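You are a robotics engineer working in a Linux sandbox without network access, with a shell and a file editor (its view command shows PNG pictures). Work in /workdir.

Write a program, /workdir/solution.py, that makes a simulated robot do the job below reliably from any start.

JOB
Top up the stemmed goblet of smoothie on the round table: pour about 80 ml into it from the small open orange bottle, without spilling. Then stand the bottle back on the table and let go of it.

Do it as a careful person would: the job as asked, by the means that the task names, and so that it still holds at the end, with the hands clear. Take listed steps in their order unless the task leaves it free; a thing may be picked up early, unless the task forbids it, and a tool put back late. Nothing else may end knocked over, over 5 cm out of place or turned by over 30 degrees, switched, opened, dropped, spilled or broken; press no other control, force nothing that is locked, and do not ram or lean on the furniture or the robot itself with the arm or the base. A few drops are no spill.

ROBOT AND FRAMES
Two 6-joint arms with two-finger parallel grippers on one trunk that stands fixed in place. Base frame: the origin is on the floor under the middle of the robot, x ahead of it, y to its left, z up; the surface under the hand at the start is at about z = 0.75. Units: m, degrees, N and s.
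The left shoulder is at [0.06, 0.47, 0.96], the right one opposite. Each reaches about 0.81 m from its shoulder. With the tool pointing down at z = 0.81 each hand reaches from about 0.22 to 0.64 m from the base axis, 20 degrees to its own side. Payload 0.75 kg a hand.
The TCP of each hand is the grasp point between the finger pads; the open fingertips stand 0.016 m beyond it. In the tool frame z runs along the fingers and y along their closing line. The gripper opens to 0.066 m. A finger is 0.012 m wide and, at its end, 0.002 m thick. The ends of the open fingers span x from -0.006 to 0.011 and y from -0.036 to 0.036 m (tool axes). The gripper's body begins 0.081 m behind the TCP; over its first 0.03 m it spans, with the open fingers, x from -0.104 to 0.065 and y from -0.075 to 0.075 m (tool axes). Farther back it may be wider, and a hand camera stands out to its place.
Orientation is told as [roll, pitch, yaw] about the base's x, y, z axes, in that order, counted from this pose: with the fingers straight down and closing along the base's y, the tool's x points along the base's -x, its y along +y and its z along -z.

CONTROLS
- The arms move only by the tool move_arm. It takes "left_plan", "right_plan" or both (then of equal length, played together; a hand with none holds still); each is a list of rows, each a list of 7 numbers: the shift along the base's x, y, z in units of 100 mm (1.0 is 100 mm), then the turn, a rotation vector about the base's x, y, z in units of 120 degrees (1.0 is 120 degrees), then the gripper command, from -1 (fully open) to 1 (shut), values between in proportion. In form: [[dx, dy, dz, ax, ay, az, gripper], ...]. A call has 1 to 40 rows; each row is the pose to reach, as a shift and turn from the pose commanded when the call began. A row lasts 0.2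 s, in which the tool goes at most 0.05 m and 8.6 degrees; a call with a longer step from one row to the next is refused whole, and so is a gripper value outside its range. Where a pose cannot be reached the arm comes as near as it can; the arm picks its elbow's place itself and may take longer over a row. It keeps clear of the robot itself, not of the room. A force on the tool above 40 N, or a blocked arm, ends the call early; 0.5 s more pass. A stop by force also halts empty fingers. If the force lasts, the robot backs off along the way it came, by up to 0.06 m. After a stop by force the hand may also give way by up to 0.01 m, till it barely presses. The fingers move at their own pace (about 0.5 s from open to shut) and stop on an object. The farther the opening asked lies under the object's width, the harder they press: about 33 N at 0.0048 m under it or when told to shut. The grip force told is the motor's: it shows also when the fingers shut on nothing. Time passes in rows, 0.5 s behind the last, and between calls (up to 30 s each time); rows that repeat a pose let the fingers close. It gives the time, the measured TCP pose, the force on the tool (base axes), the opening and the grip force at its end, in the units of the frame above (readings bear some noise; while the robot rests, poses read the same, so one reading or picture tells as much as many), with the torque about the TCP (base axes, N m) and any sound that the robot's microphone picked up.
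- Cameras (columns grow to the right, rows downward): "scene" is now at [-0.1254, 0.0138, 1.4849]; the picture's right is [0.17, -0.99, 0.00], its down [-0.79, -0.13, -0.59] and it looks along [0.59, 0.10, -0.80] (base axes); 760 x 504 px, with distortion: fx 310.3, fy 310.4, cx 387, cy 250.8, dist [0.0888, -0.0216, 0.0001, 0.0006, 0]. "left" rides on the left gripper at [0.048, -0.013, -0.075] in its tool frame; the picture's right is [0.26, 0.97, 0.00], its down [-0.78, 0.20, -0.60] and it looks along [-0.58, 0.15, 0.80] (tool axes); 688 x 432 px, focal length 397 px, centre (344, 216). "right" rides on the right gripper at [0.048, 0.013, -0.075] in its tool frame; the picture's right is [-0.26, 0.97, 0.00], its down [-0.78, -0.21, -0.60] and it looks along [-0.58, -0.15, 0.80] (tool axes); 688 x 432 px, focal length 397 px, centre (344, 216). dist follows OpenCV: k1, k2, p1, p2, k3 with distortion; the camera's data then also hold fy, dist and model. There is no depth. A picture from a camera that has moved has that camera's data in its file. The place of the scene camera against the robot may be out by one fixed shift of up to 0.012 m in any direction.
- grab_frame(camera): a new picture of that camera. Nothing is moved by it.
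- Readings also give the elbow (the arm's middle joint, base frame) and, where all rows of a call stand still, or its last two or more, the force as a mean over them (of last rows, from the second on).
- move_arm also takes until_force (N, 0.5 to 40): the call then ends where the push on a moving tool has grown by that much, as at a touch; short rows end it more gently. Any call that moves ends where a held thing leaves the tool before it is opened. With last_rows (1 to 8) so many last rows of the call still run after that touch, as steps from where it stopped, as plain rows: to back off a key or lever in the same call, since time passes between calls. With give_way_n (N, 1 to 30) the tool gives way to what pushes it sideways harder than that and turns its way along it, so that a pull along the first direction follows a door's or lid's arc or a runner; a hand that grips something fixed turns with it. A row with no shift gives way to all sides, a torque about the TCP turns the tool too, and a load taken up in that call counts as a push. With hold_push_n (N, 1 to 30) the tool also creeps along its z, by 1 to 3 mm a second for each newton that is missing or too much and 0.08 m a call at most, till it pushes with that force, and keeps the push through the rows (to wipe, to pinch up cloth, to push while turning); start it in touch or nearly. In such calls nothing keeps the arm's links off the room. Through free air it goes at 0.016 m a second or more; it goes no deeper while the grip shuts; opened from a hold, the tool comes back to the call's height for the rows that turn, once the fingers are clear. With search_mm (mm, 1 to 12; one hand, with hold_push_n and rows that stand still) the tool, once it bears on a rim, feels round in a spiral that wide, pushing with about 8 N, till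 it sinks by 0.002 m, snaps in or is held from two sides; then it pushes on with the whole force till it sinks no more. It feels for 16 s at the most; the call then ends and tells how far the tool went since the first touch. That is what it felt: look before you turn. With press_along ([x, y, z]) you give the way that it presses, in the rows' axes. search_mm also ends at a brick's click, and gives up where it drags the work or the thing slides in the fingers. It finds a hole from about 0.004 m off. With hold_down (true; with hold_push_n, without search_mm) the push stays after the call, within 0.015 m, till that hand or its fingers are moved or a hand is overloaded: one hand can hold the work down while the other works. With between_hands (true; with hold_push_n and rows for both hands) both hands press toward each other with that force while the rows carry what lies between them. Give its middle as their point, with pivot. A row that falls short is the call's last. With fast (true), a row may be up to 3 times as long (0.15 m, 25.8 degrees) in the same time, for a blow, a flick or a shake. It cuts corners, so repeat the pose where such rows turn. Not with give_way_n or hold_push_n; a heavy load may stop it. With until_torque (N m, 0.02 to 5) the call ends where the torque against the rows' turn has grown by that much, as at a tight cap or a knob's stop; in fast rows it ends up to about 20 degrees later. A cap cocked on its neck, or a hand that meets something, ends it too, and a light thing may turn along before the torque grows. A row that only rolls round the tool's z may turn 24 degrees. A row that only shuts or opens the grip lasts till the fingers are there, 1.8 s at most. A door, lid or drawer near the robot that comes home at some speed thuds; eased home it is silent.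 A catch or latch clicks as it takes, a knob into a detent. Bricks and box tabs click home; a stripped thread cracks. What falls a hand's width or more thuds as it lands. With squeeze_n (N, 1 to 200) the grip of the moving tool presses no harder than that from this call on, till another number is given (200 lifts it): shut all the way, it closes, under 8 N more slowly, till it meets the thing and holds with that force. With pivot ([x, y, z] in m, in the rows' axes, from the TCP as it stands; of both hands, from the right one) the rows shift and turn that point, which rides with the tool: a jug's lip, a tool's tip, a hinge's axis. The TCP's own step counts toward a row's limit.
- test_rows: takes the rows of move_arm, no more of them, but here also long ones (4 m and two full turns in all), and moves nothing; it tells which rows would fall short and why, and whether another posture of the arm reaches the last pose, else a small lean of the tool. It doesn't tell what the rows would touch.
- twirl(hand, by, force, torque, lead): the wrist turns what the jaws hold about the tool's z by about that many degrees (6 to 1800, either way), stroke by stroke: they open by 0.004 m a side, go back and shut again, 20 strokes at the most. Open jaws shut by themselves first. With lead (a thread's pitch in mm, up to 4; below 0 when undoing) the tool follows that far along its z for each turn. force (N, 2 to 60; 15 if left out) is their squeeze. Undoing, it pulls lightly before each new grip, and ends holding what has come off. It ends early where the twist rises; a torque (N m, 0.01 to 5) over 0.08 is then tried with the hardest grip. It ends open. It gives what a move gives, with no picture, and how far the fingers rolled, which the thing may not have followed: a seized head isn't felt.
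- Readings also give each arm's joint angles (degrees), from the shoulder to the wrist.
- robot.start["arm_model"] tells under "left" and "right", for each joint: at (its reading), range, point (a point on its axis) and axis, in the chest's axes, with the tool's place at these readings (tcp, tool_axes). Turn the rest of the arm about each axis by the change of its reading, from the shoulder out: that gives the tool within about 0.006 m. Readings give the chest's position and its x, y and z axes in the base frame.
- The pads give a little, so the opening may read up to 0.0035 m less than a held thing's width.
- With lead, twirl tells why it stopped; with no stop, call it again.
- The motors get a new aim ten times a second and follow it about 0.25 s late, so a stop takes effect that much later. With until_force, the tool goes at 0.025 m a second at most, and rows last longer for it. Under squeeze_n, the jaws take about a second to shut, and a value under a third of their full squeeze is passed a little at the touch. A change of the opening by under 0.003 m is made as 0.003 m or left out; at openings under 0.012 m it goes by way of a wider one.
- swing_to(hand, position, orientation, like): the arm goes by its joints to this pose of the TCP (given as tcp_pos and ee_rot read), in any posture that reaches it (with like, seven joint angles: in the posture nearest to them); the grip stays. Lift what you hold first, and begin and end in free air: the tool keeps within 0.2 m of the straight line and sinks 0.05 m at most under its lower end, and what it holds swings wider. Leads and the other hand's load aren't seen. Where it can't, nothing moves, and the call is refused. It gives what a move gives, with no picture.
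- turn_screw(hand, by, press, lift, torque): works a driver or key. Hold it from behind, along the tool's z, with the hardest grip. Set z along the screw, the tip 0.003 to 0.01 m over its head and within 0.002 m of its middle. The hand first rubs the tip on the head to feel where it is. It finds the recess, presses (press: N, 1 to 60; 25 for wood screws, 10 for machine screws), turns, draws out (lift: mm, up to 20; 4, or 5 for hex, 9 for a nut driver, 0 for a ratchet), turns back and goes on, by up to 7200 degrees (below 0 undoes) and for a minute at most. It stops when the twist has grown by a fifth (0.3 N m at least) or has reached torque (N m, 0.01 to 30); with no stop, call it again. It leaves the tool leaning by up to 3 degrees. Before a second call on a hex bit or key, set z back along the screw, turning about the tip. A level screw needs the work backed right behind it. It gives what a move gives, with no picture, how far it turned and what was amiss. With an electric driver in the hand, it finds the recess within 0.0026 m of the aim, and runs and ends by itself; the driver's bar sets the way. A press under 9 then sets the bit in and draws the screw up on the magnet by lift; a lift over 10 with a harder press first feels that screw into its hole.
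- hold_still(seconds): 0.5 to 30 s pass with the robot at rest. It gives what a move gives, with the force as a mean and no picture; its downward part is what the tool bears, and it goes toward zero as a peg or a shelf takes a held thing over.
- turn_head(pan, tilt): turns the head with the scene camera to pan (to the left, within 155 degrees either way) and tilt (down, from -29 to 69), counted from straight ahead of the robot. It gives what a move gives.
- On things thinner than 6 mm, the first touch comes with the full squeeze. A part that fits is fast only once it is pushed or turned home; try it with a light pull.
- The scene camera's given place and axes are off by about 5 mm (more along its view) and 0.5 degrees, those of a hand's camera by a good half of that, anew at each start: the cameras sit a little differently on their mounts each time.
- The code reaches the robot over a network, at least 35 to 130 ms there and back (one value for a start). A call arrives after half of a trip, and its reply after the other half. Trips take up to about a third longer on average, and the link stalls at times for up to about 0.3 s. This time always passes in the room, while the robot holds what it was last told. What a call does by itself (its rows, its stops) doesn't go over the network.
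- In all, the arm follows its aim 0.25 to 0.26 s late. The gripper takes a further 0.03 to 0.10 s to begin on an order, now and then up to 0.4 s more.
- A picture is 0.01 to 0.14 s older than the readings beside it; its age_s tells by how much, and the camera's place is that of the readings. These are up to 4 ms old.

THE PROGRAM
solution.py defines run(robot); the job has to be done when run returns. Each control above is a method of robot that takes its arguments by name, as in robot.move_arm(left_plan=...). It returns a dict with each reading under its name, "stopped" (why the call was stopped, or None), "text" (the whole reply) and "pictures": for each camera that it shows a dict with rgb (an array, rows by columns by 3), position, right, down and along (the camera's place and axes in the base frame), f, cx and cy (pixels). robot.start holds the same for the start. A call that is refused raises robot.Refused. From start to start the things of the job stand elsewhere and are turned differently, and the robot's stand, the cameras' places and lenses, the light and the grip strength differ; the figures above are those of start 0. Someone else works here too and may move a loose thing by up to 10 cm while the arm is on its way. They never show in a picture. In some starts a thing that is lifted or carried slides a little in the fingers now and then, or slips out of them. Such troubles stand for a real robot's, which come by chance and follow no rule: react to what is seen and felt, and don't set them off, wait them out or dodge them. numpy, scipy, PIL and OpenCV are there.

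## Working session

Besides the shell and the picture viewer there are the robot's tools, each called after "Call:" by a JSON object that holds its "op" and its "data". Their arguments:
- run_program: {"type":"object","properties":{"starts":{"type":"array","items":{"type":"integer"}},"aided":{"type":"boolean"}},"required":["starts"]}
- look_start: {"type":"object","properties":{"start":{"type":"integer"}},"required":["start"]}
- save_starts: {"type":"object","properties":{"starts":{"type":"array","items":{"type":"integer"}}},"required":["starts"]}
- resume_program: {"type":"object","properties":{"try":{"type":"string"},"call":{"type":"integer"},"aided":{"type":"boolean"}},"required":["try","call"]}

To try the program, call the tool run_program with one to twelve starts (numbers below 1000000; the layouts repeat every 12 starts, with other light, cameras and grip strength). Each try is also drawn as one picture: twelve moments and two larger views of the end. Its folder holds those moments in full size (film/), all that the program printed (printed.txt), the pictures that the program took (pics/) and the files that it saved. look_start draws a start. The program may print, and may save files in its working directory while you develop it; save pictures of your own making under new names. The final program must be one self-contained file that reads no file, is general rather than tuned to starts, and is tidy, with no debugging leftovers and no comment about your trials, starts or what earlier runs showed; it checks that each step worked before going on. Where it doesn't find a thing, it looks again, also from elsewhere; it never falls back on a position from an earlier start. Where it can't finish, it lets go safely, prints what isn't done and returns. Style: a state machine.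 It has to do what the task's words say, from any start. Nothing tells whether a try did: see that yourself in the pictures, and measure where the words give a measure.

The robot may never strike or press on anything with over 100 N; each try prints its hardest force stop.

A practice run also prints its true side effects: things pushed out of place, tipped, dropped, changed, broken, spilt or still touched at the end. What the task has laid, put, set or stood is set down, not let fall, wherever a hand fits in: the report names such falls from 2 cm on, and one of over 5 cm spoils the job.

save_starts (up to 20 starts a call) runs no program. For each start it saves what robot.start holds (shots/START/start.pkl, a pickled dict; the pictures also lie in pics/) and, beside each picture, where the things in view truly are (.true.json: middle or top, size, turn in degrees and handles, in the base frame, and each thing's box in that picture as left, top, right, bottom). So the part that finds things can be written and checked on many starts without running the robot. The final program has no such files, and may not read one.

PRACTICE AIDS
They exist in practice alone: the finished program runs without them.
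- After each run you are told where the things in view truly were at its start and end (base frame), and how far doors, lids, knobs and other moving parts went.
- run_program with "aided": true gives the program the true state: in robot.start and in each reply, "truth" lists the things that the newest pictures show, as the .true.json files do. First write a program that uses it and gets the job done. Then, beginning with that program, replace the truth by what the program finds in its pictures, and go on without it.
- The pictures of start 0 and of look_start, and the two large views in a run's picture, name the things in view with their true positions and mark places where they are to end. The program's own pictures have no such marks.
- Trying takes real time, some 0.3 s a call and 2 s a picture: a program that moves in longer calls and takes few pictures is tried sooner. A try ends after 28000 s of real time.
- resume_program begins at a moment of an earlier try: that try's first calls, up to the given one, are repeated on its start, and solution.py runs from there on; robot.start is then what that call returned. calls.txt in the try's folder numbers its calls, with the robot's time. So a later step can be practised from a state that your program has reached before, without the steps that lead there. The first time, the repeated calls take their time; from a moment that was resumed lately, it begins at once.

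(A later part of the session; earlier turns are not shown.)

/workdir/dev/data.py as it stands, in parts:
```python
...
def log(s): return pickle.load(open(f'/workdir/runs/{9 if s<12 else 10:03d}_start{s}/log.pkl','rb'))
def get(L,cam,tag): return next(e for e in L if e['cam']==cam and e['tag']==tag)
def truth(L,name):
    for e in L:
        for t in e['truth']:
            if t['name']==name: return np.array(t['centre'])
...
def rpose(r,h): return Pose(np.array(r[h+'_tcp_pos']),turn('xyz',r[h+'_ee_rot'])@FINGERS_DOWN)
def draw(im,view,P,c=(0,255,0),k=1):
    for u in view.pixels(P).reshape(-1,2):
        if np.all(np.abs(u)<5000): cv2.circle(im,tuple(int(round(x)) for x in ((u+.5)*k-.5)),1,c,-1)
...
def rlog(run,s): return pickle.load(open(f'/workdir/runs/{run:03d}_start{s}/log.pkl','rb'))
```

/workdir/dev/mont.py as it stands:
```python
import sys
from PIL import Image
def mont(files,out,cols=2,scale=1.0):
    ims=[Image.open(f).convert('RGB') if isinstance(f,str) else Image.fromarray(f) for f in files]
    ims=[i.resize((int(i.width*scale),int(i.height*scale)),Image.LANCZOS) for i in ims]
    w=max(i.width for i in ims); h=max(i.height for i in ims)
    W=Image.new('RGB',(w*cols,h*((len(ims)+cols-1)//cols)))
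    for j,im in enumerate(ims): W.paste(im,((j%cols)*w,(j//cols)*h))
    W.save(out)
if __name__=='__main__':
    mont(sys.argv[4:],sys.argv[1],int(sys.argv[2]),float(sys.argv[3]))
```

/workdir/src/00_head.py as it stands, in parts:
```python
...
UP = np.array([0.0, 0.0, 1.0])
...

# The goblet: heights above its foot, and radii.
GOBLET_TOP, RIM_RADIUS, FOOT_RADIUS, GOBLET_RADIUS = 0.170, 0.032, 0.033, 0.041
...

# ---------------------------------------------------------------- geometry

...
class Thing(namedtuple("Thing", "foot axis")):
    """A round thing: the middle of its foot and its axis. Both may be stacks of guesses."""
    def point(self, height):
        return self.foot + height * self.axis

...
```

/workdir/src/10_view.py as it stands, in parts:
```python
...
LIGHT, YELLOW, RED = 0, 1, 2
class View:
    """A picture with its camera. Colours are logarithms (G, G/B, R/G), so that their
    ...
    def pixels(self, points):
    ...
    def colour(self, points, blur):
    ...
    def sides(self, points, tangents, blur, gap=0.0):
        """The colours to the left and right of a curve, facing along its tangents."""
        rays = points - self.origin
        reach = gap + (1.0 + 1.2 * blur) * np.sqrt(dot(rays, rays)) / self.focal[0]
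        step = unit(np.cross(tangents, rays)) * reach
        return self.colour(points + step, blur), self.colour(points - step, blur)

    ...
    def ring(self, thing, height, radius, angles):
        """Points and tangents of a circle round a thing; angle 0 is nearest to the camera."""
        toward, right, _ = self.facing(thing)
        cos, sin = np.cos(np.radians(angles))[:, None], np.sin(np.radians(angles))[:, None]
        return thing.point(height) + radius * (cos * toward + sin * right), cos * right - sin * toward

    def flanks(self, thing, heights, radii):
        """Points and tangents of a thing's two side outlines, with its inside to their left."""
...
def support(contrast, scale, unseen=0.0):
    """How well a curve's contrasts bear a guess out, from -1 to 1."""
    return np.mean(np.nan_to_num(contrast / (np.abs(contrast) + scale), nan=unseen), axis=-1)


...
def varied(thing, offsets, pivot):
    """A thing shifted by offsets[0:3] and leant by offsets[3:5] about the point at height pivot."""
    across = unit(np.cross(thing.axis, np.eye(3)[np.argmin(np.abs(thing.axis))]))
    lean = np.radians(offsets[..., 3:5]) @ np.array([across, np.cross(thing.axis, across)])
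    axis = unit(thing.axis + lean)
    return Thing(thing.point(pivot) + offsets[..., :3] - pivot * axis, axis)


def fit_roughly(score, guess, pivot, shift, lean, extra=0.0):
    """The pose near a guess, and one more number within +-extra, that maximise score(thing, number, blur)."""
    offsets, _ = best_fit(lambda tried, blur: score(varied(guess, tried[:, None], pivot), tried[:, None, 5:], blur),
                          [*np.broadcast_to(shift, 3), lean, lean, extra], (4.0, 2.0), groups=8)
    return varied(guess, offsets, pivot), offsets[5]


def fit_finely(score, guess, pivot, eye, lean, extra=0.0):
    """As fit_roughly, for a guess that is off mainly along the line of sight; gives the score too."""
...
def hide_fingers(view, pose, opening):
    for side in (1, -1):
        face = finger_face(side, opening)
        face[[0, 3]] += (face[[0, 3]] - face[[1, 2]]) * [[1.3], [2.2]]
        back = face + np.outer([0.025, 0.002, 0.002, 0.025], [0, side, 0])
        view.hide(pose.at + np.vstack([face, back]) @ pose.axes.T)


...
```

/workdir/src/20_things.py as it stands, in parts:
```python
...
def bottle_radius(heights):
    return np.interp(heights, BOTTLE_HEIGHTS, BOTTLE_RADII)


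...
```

```bash
cd /workdir/dev && cat > c2.py <<'E'
from data import *
for s in range(24):
    L=log(s); d={}
    for e in L:
        for t in e['truth']: d.setdefault(t['name'],[]).append(t['centre'])
    print(s,{k:round(np.ptp(np.array(v),axis=0).max()*1000) for k,v in d.items()},end='; ')
# onset
hs=np.linspace(.003,.148,300); 
for wall in (.0015,.0025):
  r=bottle_radius(hs)-wall
  def V(t):
    t=np.radians(t); x=np.clip((-r[-1]+(.148-hs)/np.tan(t))/r,-1,1)
    return (r*r*(np.pi-np.arccos(x)+x*np.sqrt(1-x*x))).sum()*(hs[1]-hs[0])*1e6
  print('\n',[(t,round(V(t))) for t in (40,45,50,55,60,65,70,72,74,76,78,80,82,84,86,88,90,95)])
  print([(h,round(np.pi*(r[hs<h]**2).sum()*(hs[1]-hs[0])*1e6)) for h in (.07,.08,.094,.1,.11,.115,.12)])
ims=[np.ascontiguousarray(get(log(s),'right','far')['pic']['rgb'][::-1,::-1][130:432,200:440]) for s in range(24)]
mont(ims,'/tmp/a.png',8,0.8)
E
python3 c2.py
```

```text
0 {'smoothie bottle': 0, 'goblet': 0, 'placemat': 506, 'lid': 0}; 1 {'smoothie bottle': 0, 'goblet': 0, 'lid': 0, 'placemat': 506}; 2 {'smoothie bottle': 0, 'goblet': 0, 'placemat': 506, 'lid': 0}; 3 {'smoothie bottle': 0, 'goblet': 0, 'placemat': 506, 'lid': 0}; 4 {'smoothie bottle': 0, 'goblet': 0, 'placemat': 506, 'lid': 0}; 5 {'smoothie bottle': 0, 'goblet': 0, 'placemat': 506, 'lid': 0}; 6 {'smoothie bottle': 0, 'goblet': 0, 'lid': 0, 'placemat': 506}; 7 {'smoothie bottle': 0, 'goblet': 0, 'placemat': 506, 'lid': 0}; 8 {'smoothie bottle': 0, 'goblet': 0, 'placemat': 506, 'lid': 0}; 9 {'smoothie bottle': 0, 'goblet': 0, 'placemat': 505, 'lid': 0}; 10 {'smoothie bottle': 0, 'goblet': 0, 'lid': 0, 'placemat': 506}; 11 {'smoothie bottle': 0, 'goblet': 0, 'placemat': 506, 'lid': 0}; 12 {'smoothie bottle': 0, 'goblet': 0, 'placemat': 506, 'lid': 0}; 13 {'smoothie bottle':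 0, 'goblet': 0, 'lid': 0, 'placemat': 506}; 14 {'smoothie bottle': 0, 'goblet': 0, 'placemat': 506, 'lid': 0}; 15 {'smoothie bottle': 0, 'goblet': 0, 'placemat': 506, 'lid': 0}; 16 {'smoothie bottle': 0, 'goblet': 0, 'placemat': 505, 'lid': 0}; 17 {'smoothie bottle': 0, 'goblet': 0, 'placemat': 506, 'lid': 0}; 18 {'smoothie bottle': 0, 'goblet': 0, 'lid': 0, 'placemat': 506}; 19 {'smoothie bottle': 0, 'goblet': 0, 'placemat': 505, 'lid': 0}; 20 {'smoothie bottle': 0, 'goblet': 0, 'placemat': 506, 'lid': 0}; 21 {'smoothie bottle': 0, 'goblet': 0, 'placemat': 506, 'lid': 0}; 22 {'smoothie bottle': 0, 'goblet': 0, 'lid': 0, 'placemat': 505}; 23 {'smoothie bottle': 0, 'goblet': 0, 'placemat': 506, 'lid': 0}; 
 [(40, 245), (45, 243), (50, 241), (55, 236), (60, 229), (65, 217), (70, 199), (72, 188), (74, 175), (76, 158), (78, 141), (80, 122), (82, 104), (84, 85), (86, 67), (88, 50), (90, 35), (95, 6)]
[(0.07, 148), (0.08, 170), (0.094, 200), (0.1, 211), (0.11, 224), (0.115, 229), (0.12, 234)]

 [(40, 226), (45, 225), (50, 223), (55, 220), (60, 214), (65, 204), (70, 188), (72, 179), (74, 167), (76, 153), (78, 136), (80, 119), (82, 101), (84, 83), (86, 66), (88, 49), (90, 34), (95, 6)]
[(0.07, 137), (0.08, 157), (0.094, 185), (0.1, 195), (0.11, 207), (0.115, 212), (0.12, 216)]
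```

View /tmp/a.png

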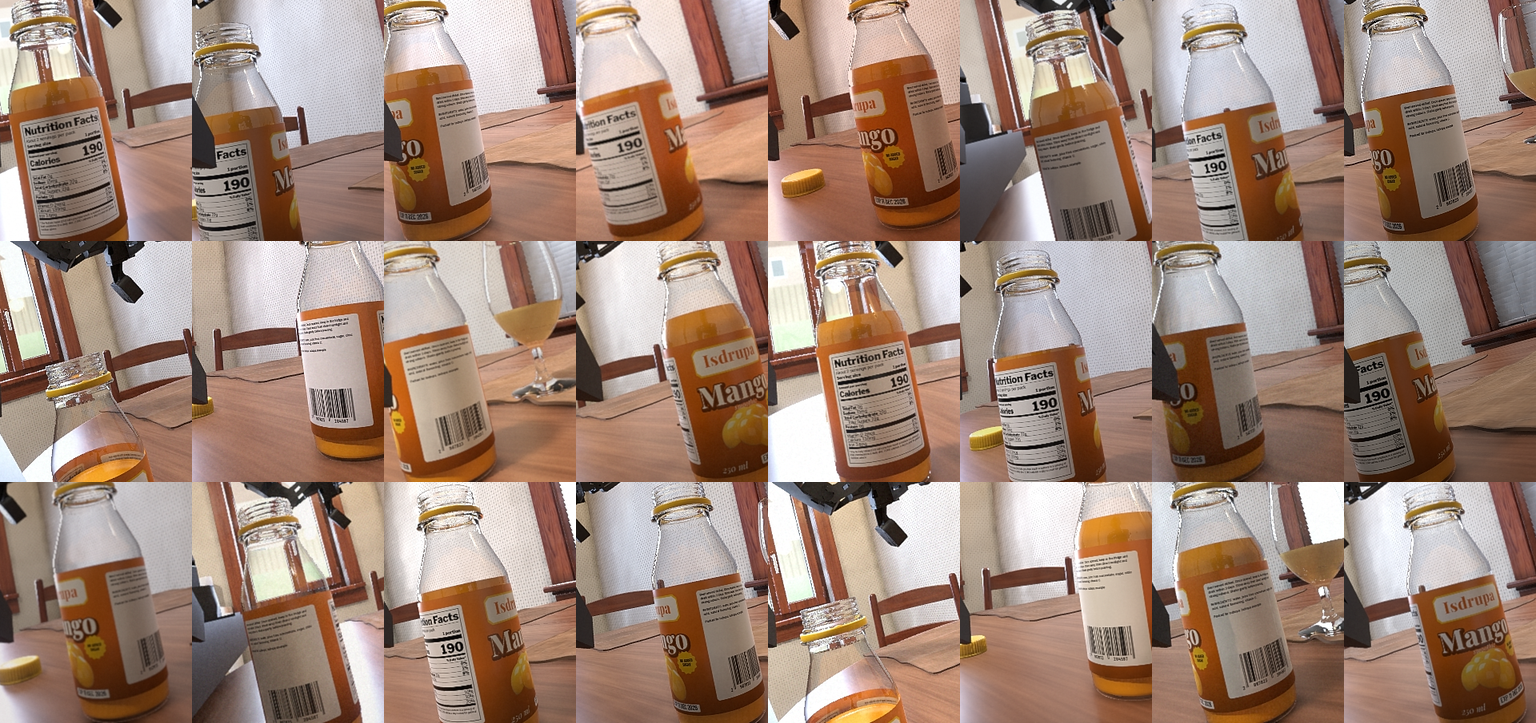

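```bash
cd /workdir/dev && cat > v5.py <<'E'
from data import *
def up(im): return cv2.resize(im,None,fx=3,fy=3,interpolation=cv2.INTER_CUBIC)
ims=[up(get(log(10),'left','low')['pic']['rgb'][145:432,180:350]),up(get(log(3),'left','low')['pic']['rgb'][145:432,205:375]),up(get(rlog(12,1),'left','back')['pic']['rgb'][145:432,190:360])]
mont(ims,'/tmp/a.png',3,1)
print([t for t in get(log(10),'left','low')['truth'] if t['name']=='goblet'])
E
python3 v5.py
```

```text
[{'name': 'goblet', 'centre': [0.569, 0.04, 0.838], 'size': [0.082, 0.08, 0.17], 'yaw': -142.0, 'tilt': 2, 'foot_top_z': [0.751, 0.925]}]
```

View /tmp/a.png

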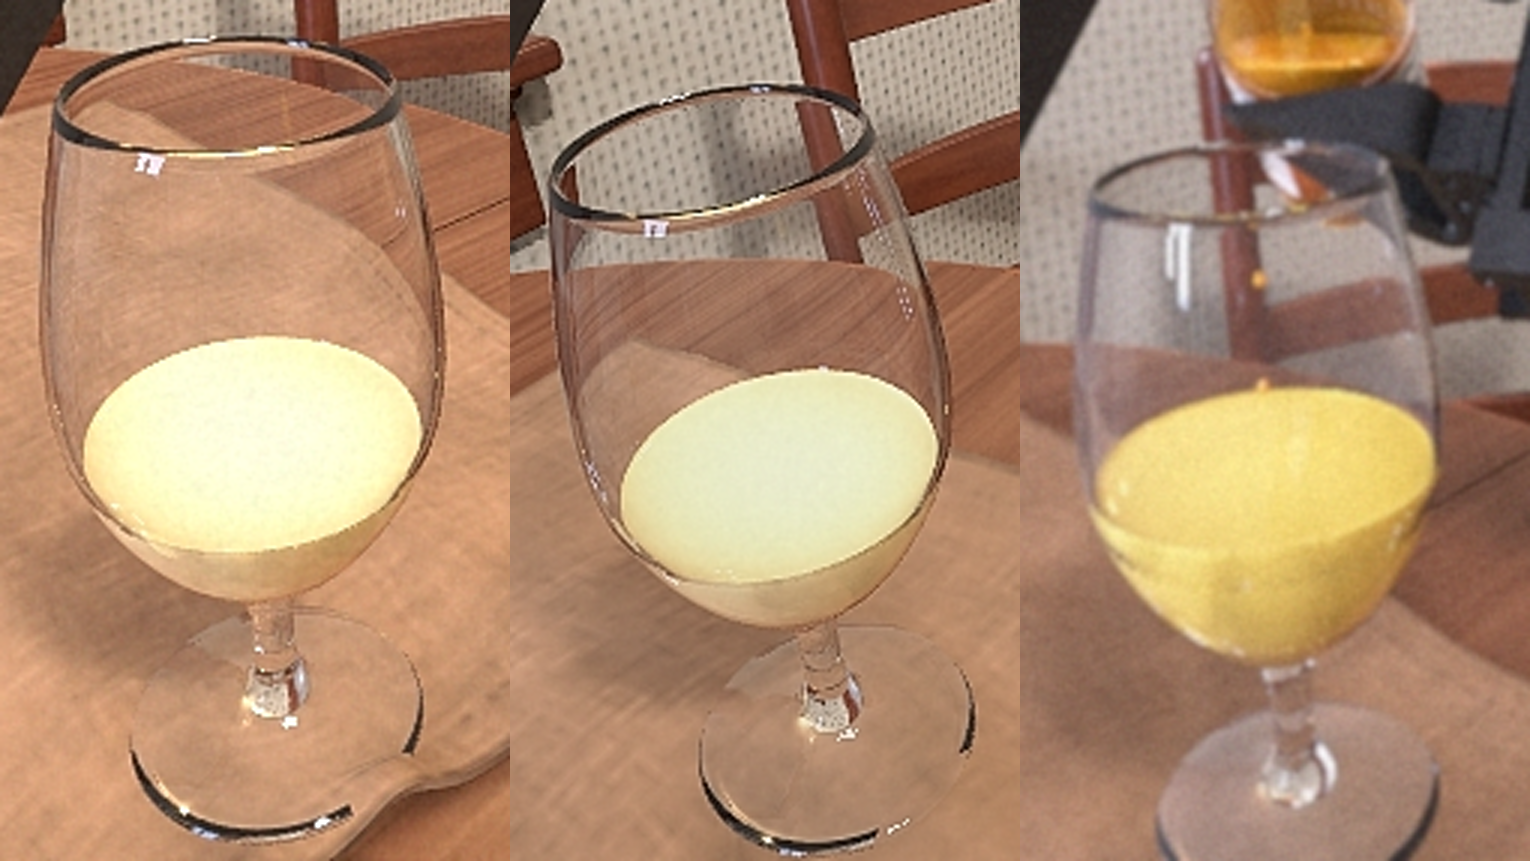

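```bash
cd /workdir && python3 - <<'E'
p='/workdir/src/00_head.py'; s=open(p).read()
a=s.index('# The goblet:'); b=s.index('# ------',a)
s=s[:a]+'''# The goblet: heights above its foot, and outer radii.
BOWL_HEIGHTS = [0.045, 0.052, 0.06, 0.07, 0.08, 0.09, 0.10, 0.11, 0.125, 0.145, 0.17]
BOWL_RADII = [0.006, 0.015, 0.023, 0.030, 0.035, 0.038, 0.040, 0.0405, 0.0395, 0.036, 0.031]
GOBLET_TOP, RIM_RADIUS, FOOT_RADIUS, GOBLET_RADIUS, BOWL_WALL = 0.170, 0.030, 0.036, 0.041, 0.002
USUAL_LEVEL = 0.085


'''+s[b:]
open(p,'w').write(s)
E
cat > src/22_goblet.py <<'E'
# ---------------------------------------------------------------- the goblet in the pictures

SMOOTHIE = np.array([0.5, 0.5, -1.0])  # brighter, yellower and less red than the table and the mats


def bowl_radius(heights):
    return np.interp(heights, BOWL_HEIGHTS, BOWL_RADII)


def volume_between(low, high):
    return 1e6 * np.pi * np.mean((bowl_radius(np.linspace(low, high, 50)) - BOWL_WALL) ** 2) * (high - low)


def line_support(view, points, tangents, blur, gap):
    """A thin line that differs from what lies on both its sides."""
    line = view.colour(points, blur)
    change = np.minimum(*(np.linalg.norm(line - side, axis=-1) for side in view.sides(points, tangents, blur, gap)))
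    return support(change, 0.15, unseen=0.2 / blur)


def edge_support(view, points, tangents, blur):
    change = view.colour(points, blur) - view.sides(points, tangents, blur)[1]
    return support(np.linalg.norm(change, axis=-1), 0.1, unseen=0.25 / blur)


def surface_support(view, goblet, level, blur):
    """The edge of the smoothie's surface, which is clearest on the far side."""
    inside, outside = view.sides(*view.ring(goblet, level, bowl_radius(level) - BOWL_WALL, np.arange(0, 360, 6)), blur)
    change = (inside - outside) @ SMOOTHIE
    return 0.4 * support(change, 0.3) + 0.6 * support(change[..., 14:47], 0.6)


def glass_support(view, goblet, blur):
    low, high, around = np.linspace(0.05, 0.078, 12), np.linspace(0.105, 0.166, 14), np.arange(0, 360, 9)
    inside, outside = view.sides(*view.flanks(goblet, low, bowl_radius(low)), blur)
    return (0.4 * line_support(view, *view.ring(goblet, GOBLET_TOP, RIM_RADIUS, around), blur, 0.0005)
            + 0.2 * edge_support(view, *view.flanks(goblet, high, bowl_radius(high)), blur)
            + 0.2 * edge_support(view, *view.ring(goblet, 0.002, FOOT_RADIUS, around), blur)
            + 0.2 * support((inside - outside) @ SMOOTHIE, 0.15))


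def smoothie_support(view, goblet, level, blur):
    """The smoothie's surface as a patch that stands out from all round it."""
    around = np.arange(0, 360, 30)
    inside, outside = (view.colour(view.ring(goblet, height, radius, around)[0], blur)
                       for height, radius in ((level, 0.022), (level - 0.008, 0.06)))
    return support((inside - outside) @ SMOOTHIE, 0.3) * support(inside[..., YELLOW] - inside[..., RED] - view.usual[YELLOW] + view.usual[RED] + 0.1, 0.1).clip(0)


def goblet_support(view, goblet, level, blur):
    return (0.3 * surface_support(view, goblet, level, blur) + 0.55 * glass_support(view, goblet, blur)
            + 0.15 * smoothie_support(view, goblet, level, blur))


def fit_goblet(view, guess, shift, lean):
    """The goblet near a guess in a close view, the level of its smoothie, and how well they fit."""
    def score(goblet, rise, blur):
        return goblet_support(view, goblet, level + rise, blur)

    level = USUAL_LEVEL
    rough, rise = fit_roughly(score, guess, level, shift, lean, 0.012)
    level += rise
    goblet, rise, quality = fit_finely(score, rough, level, view.origin, 6.0, 0.008)
    return goblet, level + rise, quality
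E
cd dev; cat >> data.py <<'E'
def draw_goblet(im,view,g,level,k=1):
    h=np.linspace(0.05,0.168,30); draw(im,view,view.flanks(g,h,bowl_radius(h))[0],(0,255,0),k)
    for hh,r in ((GOBLET_TOP,RIM_RADIUS),(0.002,FOOT_RADIUS),(level,bowl_radius(level)-BOWL_WALL)): draw(im,view,view.ring(g,hh,r,np.arange(0,360,15))[0],(0,60,255),k)
def crop(im,view,p,w,h,k=1):
    u=((view.pixels(p)+.5)*k).astype(int); im=cv2.copyMakeBorder(im,h,h,w,w,0); u=np.clip(u,0,[im.shape[1]-2*w,im.shape[0]-2*h])
    return np.ascontiguousarray(im[u[1]+h-h//2:u[1]+h+h//2,u[0]+w-w//2:u[0]+w+w//2])
def big(im,k): return cv2.resize(im,None,fx=k,fy=k,interpolation=cv2.INTER_CUBIC)
E
cat > g1.py <<'E'
from data import *
ims=[]; fits={}
for s in range(24):
    L=log(s); G=truth(L,'goblet'); e=get(L,'left','low'); v=View(e['pic']); P=rpose(e['r'],'left'); t=time.time(); hide_fingers(v,P,0.066)
    g0=Thing(G-[0,0,.085],UP); g,l,q=fit_goblet(v,g0,0.07,12); fits[s]=(tuple(g),l)
    T=[t for t in e['truth'] if t['name']=='goblet'][0]
    print(s,(g.point(.085)-G)*1000,np.degrees(g.axis[:2]),round(l*1000,1),round(q,2),round(time.time()-t,1),T['size'],T['tilt'])
    if s<12: im=big(e['pic']['rgb'],2); draw_goblet(im,v,g,l,2); ims.append(crop(im,v,g.point(.09),300,580,2))
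mont(ims,'/tmp/a.png',6,0.9); pickle.dump(fits,open('/tmp/gf.pkl','wb'))
E
python3 g1.py
```

```text
0 [ -4.1  -3.2 -10.7] [3.8 2.6] 89.7 0.49 1.3 [0.082, 0.08, 0.17] 1
1 [ 33.8  28.  -14.9] [1.6 0.2] 90.0 0.52 1.3 [0.082, 0.08, 0.17] 0
2 [ -9.3 -10.3  -9.2] [-0.5  1.7] 89.1 0.52 1.3 [0.082, 0.08, 0.17] 0
3 [23.3 28.1 -6.2] [4.6 5.4] 89.3 0.55 1.3 [0.082, 0.08, 0.17] 0
4 [-8.5 -7.2  5.8] [-1.2  0.1] 90.0 0.49 1.3 [0.082, 0.08, 0.17] 0
5 [ 15.8  18.1 -11.2] [-1.2 -0.7] 89.3 0.52 1.3 [0.082, 0.08, 0.17] 0
6 [-5.2 -2.4 -4.1] [2.1 1.2] 90.7 0.51 1.3 [0.082, 0.08, 0.17] 0
7 [21.1 23.1 -5.5] [2.3 3.2] 89.2 0.5 1.3 [0.082, 0.08, 0.17] 2
8 [-7.4 -9.9 -7.1] [1.4 0.9] 90.4 0.49 1.3 [0.082, 0.08, 0.17] 0
9 [-13.1  -6.9  -9.8] [ 0.3 -2. ] 90.1 0.51 1.3 [0.082, 0.08, 0.17] 0
10 [30.4 44.8  8.3] [-1.8 -2.4] 90.0 0.5 1.3 [0.082, 0.08, 0.17] 2
11 [6.4 7.1 0.8] [-1.   0.7] 89.9 0.53 1.3 [0.082, 0.08, 0.17] 0
12 [ -1.3  -6.  -11.4] [3.8 2.9] 89.3 0.51 1.4 [0.082, 0.08, 0.17] 1
13 [ 28.6  33.6 -10.9] [-0.1  0.6] 89.2 0.53 1.3 [0.082, 0.08, 0.17] 0
14 [-10.5 -11.8  -7.4] [-1.4  1.4] 89.4 0.53 1.3 [0.082, 0.08, 0.17] 0
15 [ 27.3  27.2 -11.8] [4.6 5.4] 89.8 0.54 1.3 [0.082, 0.08, 0.17] 0
16 [-5.3 -6.6  5.4] [-1.3  1.5] 90.2 0.54 1.3 [0.082, 0.08, 0.17] 0
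17 [ 10.5  15.  -10.8] [-0.1 -1.4] 90.2 0.52 1.3 [0.082, 0.08, 0.17] 0
18 [ -2.1 -11.4  -7.3] [1.7 2. ] 90.1 0.53 1.3 [0.082, 0.08, 0.17] 0
19 [16.4 24.  -3.8] [3.  2.6] 90.5 0.49 1.3 [0.082, 0.08, 0.17] 2
20 [ -6.6 -11.9  -3.2] [0.1 1.8] 89.0 0.53 1.3 [0.082, 0.08, 0.17] 0
21 [ -9.6 -10.9 -12.8] [-0.8 -0.5] 89.3 0.49 1.3 [0.082, 0.08, 0.17] 0
22 [29.7 42.7 10.3] [-1.5 -2.7] 89.8 0.46 1.3 [0.082, 0.08, 0.17] 2
23 [ 8.   7.4 -2.1] [-1.3 -0.1] 89.9 0.53 1.3 [0.082, 0.08, 0.17] 0
```

View /tmp/a.png

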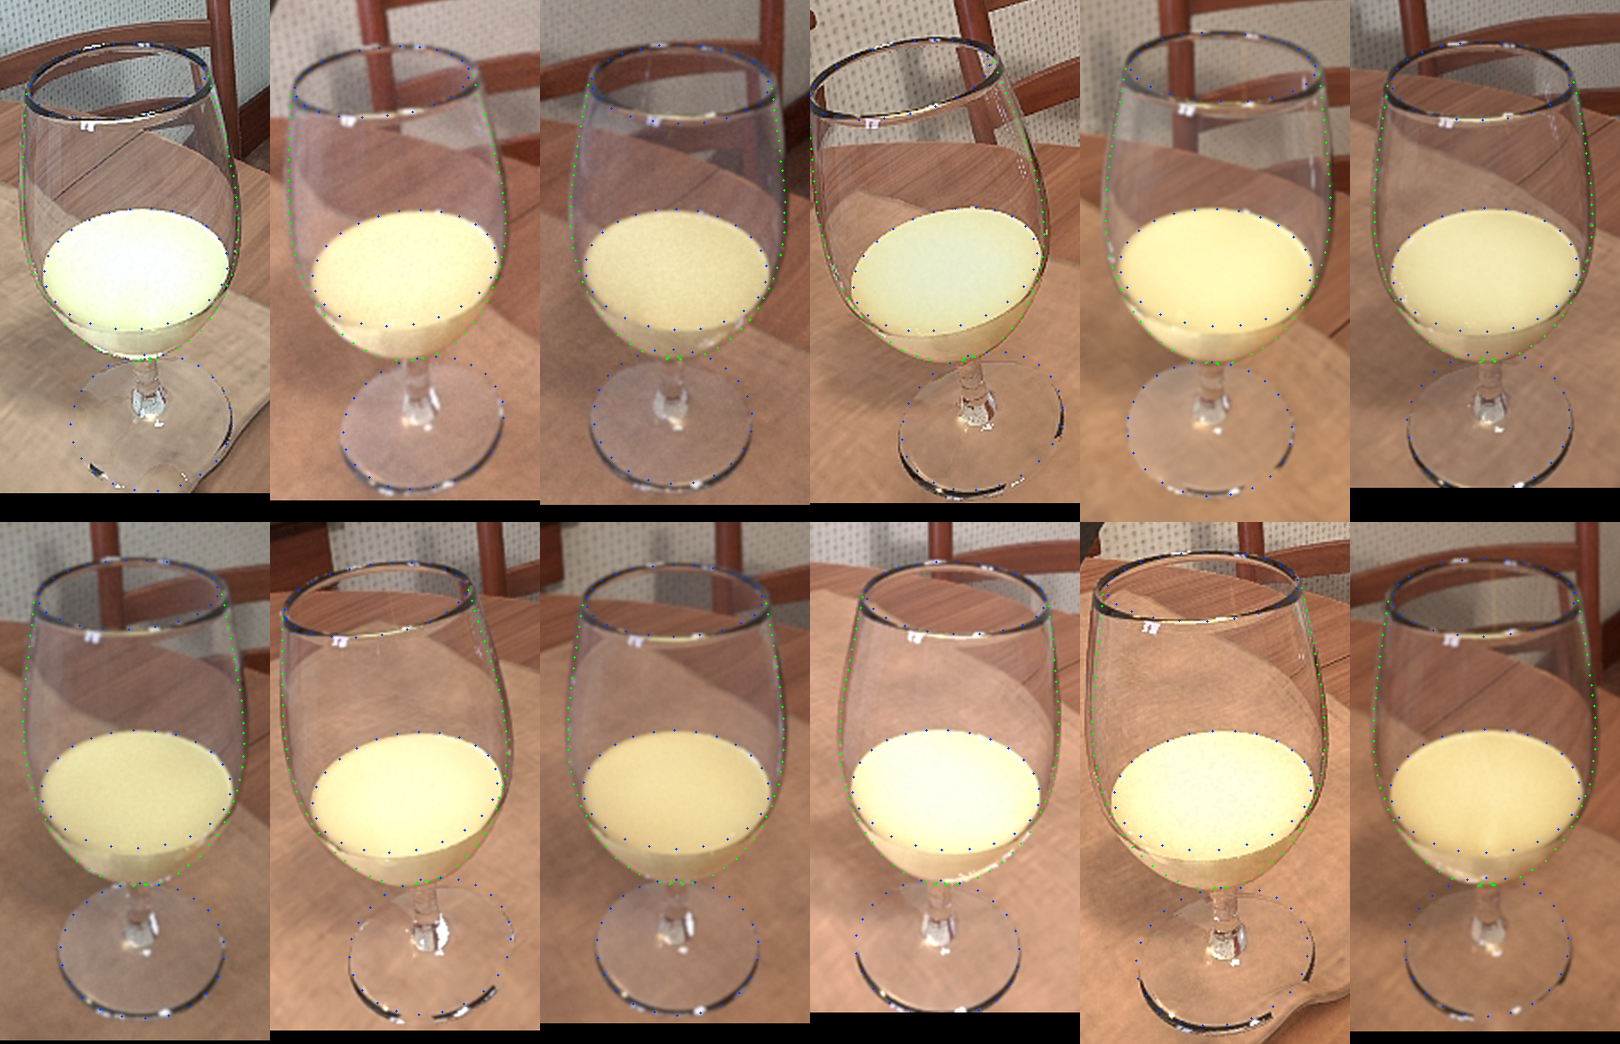

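```bash
cd /workdir && python3 - <<'E'
p='/workdir/src/22_goblet.py'; s=open(p).read()
s=s.replace('''    """The edge of the smoothie's surface, which is clearest on the far side."""
    inside, outside = view.sides(*view.ring(goblet, level, bowl_radius(level) - BOWL_WALL, np.arange(0, 360, 6)), blur)
    change = (inside - outside) @ SMOOTHIE
    return 0.4 * support(change, 0.3) + 0.6 * support(change[..., 14:47], 0.6)
''','''    """The edge of the smoothie's surface: clear on the far side, faint and at the outer wall on the near one."""
    far = view.sides(*view.ring(goblet, level, bowl_radius(level) - BOWL_WALL, np.arange(75, 290, 6)), blur)
    near = view.sides(*view.ring(goblet, level, bowl_radius(level), np.arange(-45, 50, 6)), blur)
    return 0.8 * support(np.subtract(*far) @ SMOOTHIE, 0.6) + 0.2 * support(np.subtract(*near)[..., LIGHT], 0.15)
''')
s=s.replace('view.ring(goblet, GOBLET_TOP, RIM_RADIUS, around)','view.ring(goblet, RIM_HEIGHT, RIM_RADIUS, around)')
s=s.replace('''    change = view.colour(points, blur) - view.sides(points, tangents, blur)[1]
    return support(np.linalg.norm(change, axis=-1), 0.1, unseen=0.25 / blur)''','''    change = np.subtract(*view.sides(points, tangents, blur))
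    return support(np.linalg.norm(change, axis=-1), 0.15, unseen=0.25 / blur)''')
open(p,'w').write(s)
p='/workdir/src/00_head.py'; s=open(p).read()
s=s.replace('GOBLET_TOP, RIM','RIM_HEIGHT, RIM').replace('USUAL_LEVEL = 0.085','USUAL_LEVEL = 0.09')
open(p,'w').write(s)
E
cd dev; sed -i 's/GOBLET_TOP/RIM_HEIGHT/' data.py; cat > g2.py <<'E'
from data import *
import data
from scipy.optimize import minimize
fits=pickle.load(open('/tmp/gf.pkl','rb')); V=[]
for s in range(24):
    e=get(log(s),'left','low'); v=View(e['pic']); hide_fingers(v,rpose(e['r'],'left'),0.066); V.append((v,Thing(*fits[s][0]),fits[s][1]))
L=rlog(12,1)
for e in [get(L,'left',t) for t in ('74','76','back')]+[get(rlog(11,s),'left','over') for s in (1,5,9)]:
    v=View(e['pic']); hide_fingers(v,rpose(e['r'],'left'),0.066); G=truth([e],'goblet'); g,l,q=fit_goblet(v,Thing(G-[0,0,.085],UP),.07,12); V.append((v,g,l)); print(l,q)
R0=np.array(BOWL_RADII)*1000; 
def setp(p):
    r=R0.copy(); r[:7]+=p[:7]; r[8:]+=p[7:10]; r[7]+=p[14]; data.BOWL_RADII=r/1000; data.RIM_HEIGHT=.169; data.RIM_RADIUS=.030+p[11]/1000; data.FOOT_RADIUS=.036+p[12]/1000; data.BOWL_WALL=.002+p[13]/1000
    sl=np.diff(r)/np.diff(BOWL_HEIGHTS)/1000
    return 0.5*np.sum(np.diff(sl,2)**2)
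sc=np.array([.001,.001,.001,1,1,.001])
def f1(i,x,blur):
    v,g,l=V[i]; x=x[:,None]*sc; t=varied(g,x,l)
    return 0.3*surface_support(v,t,l+x[...,5:],blur)+0.55*glass_support(v,t,blur)
def fg(z,blur):
    p=z[:15]; X=z[15:].reshape(-1,6); reg=setp(p); d=0.15; f=-reg; gx=np.zeros_like(X); gp=np.zeros(15)
    for i in range(len(V)):
        r=f1(i,X[i]+np.vstack([np.zeros(6),d*np.eye(6),-d*np.eye(6)]),blur); f+=r[0]; gx[i]=(r[1:7]-r[7:])/(2*d)
    for k in range(15):
        if k==10: continue
        for sg in (1,-1):
            reg=setp(p+sg*d*np.eye(15)[k]); gp[k]+=sg*(sum(f1(i,X[i:i+1],blur)[0] for i in range(len(V)))-reg)/(2*d)
    return -f,-np.r_[gp,gx.ravel()]
z=np.zeros(15+6*len(V))
for blur in (1.5,0.8):
    r=minimize(fg,z,args=(blur,),jac=True,method='L-BFGS-B',options=dict(maxiter=40,maxfun=50)); z=r.x; setp(z[:15])
    print(r.fun/len(V),data.BOWL_RADII*1000,data.RIM_RADIUS,data.FOOT_RADIUS,data.BOWL_WALL,np.array([V[i][2]*1000+z[15+6*i+5] for i in range(len(V))]))
ims=[]
for i in (3,10,5,26,28):
    v,g,l=V[i]; x=z[15+6*i:21+6*i]*sc; g=varied(g,x,l)
    c=v.colours; im=big((np.exp(np.dstack([c[...,0]+c[...,2],c[...,0],c[...,0]-c[...,1]]))-11.5).astype(np.uint8),3); draw_goblet(im,v,g,l+x[5],3); ims.append(crop(im,v,g.point(.09),450,860,3))
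mont(ims,'/tmp/a.png',5,0.8)
E
time python3 g2.py
```

```text
0.09503903259479467 0.4571625427853603
0.09723883389954492 0.45548739033499747
0.10108030347942927 0.4840558345848309
0.08944497912836878 0.4762001139778128
0.08634232278334478 0.4532361381797658
0.09079013398728869 0.49560060467014627
-0.43747692021155643 [ 6.2 13.8 21.4 29.  34.8 38.9 41.2 41.8 40.7 37.5 32.1] 0.030754398928300588 0.034235441096512734 0.001736839438873103 [88.5 89.1 88.8 88.8 89.5 88.8 89.  88.7 89.  89.4 88.9 89.2 88.5 88.6 88.5 89.2 88.9 88.7 89.  88.7 88.9 88.5 88.9 88.7 95.4 96.9 99.6 88.7 86.8 89.5]
-0.4453503862761584 [ 6.6 14.1 21.8 29.4 34.6 37.7 40.3 41.5 40.9 37.7 32. ] 0.030928490902517532 0.034619092535177726 0.000582485795462565 [88.9 89.3 88.8 88.7 89.4 88.9 89.1 88.5 89.  89.5 88.8 89.2 88.6 88.7 88.7 89.  89.2 88.9 89.  88.8 88.5 88.9 88.7 89.1 94.9 97.2 99.3 88.9 87.1 89.5]
real	2m9.444s
user	2m16.328s
sys	0m0.425s
```

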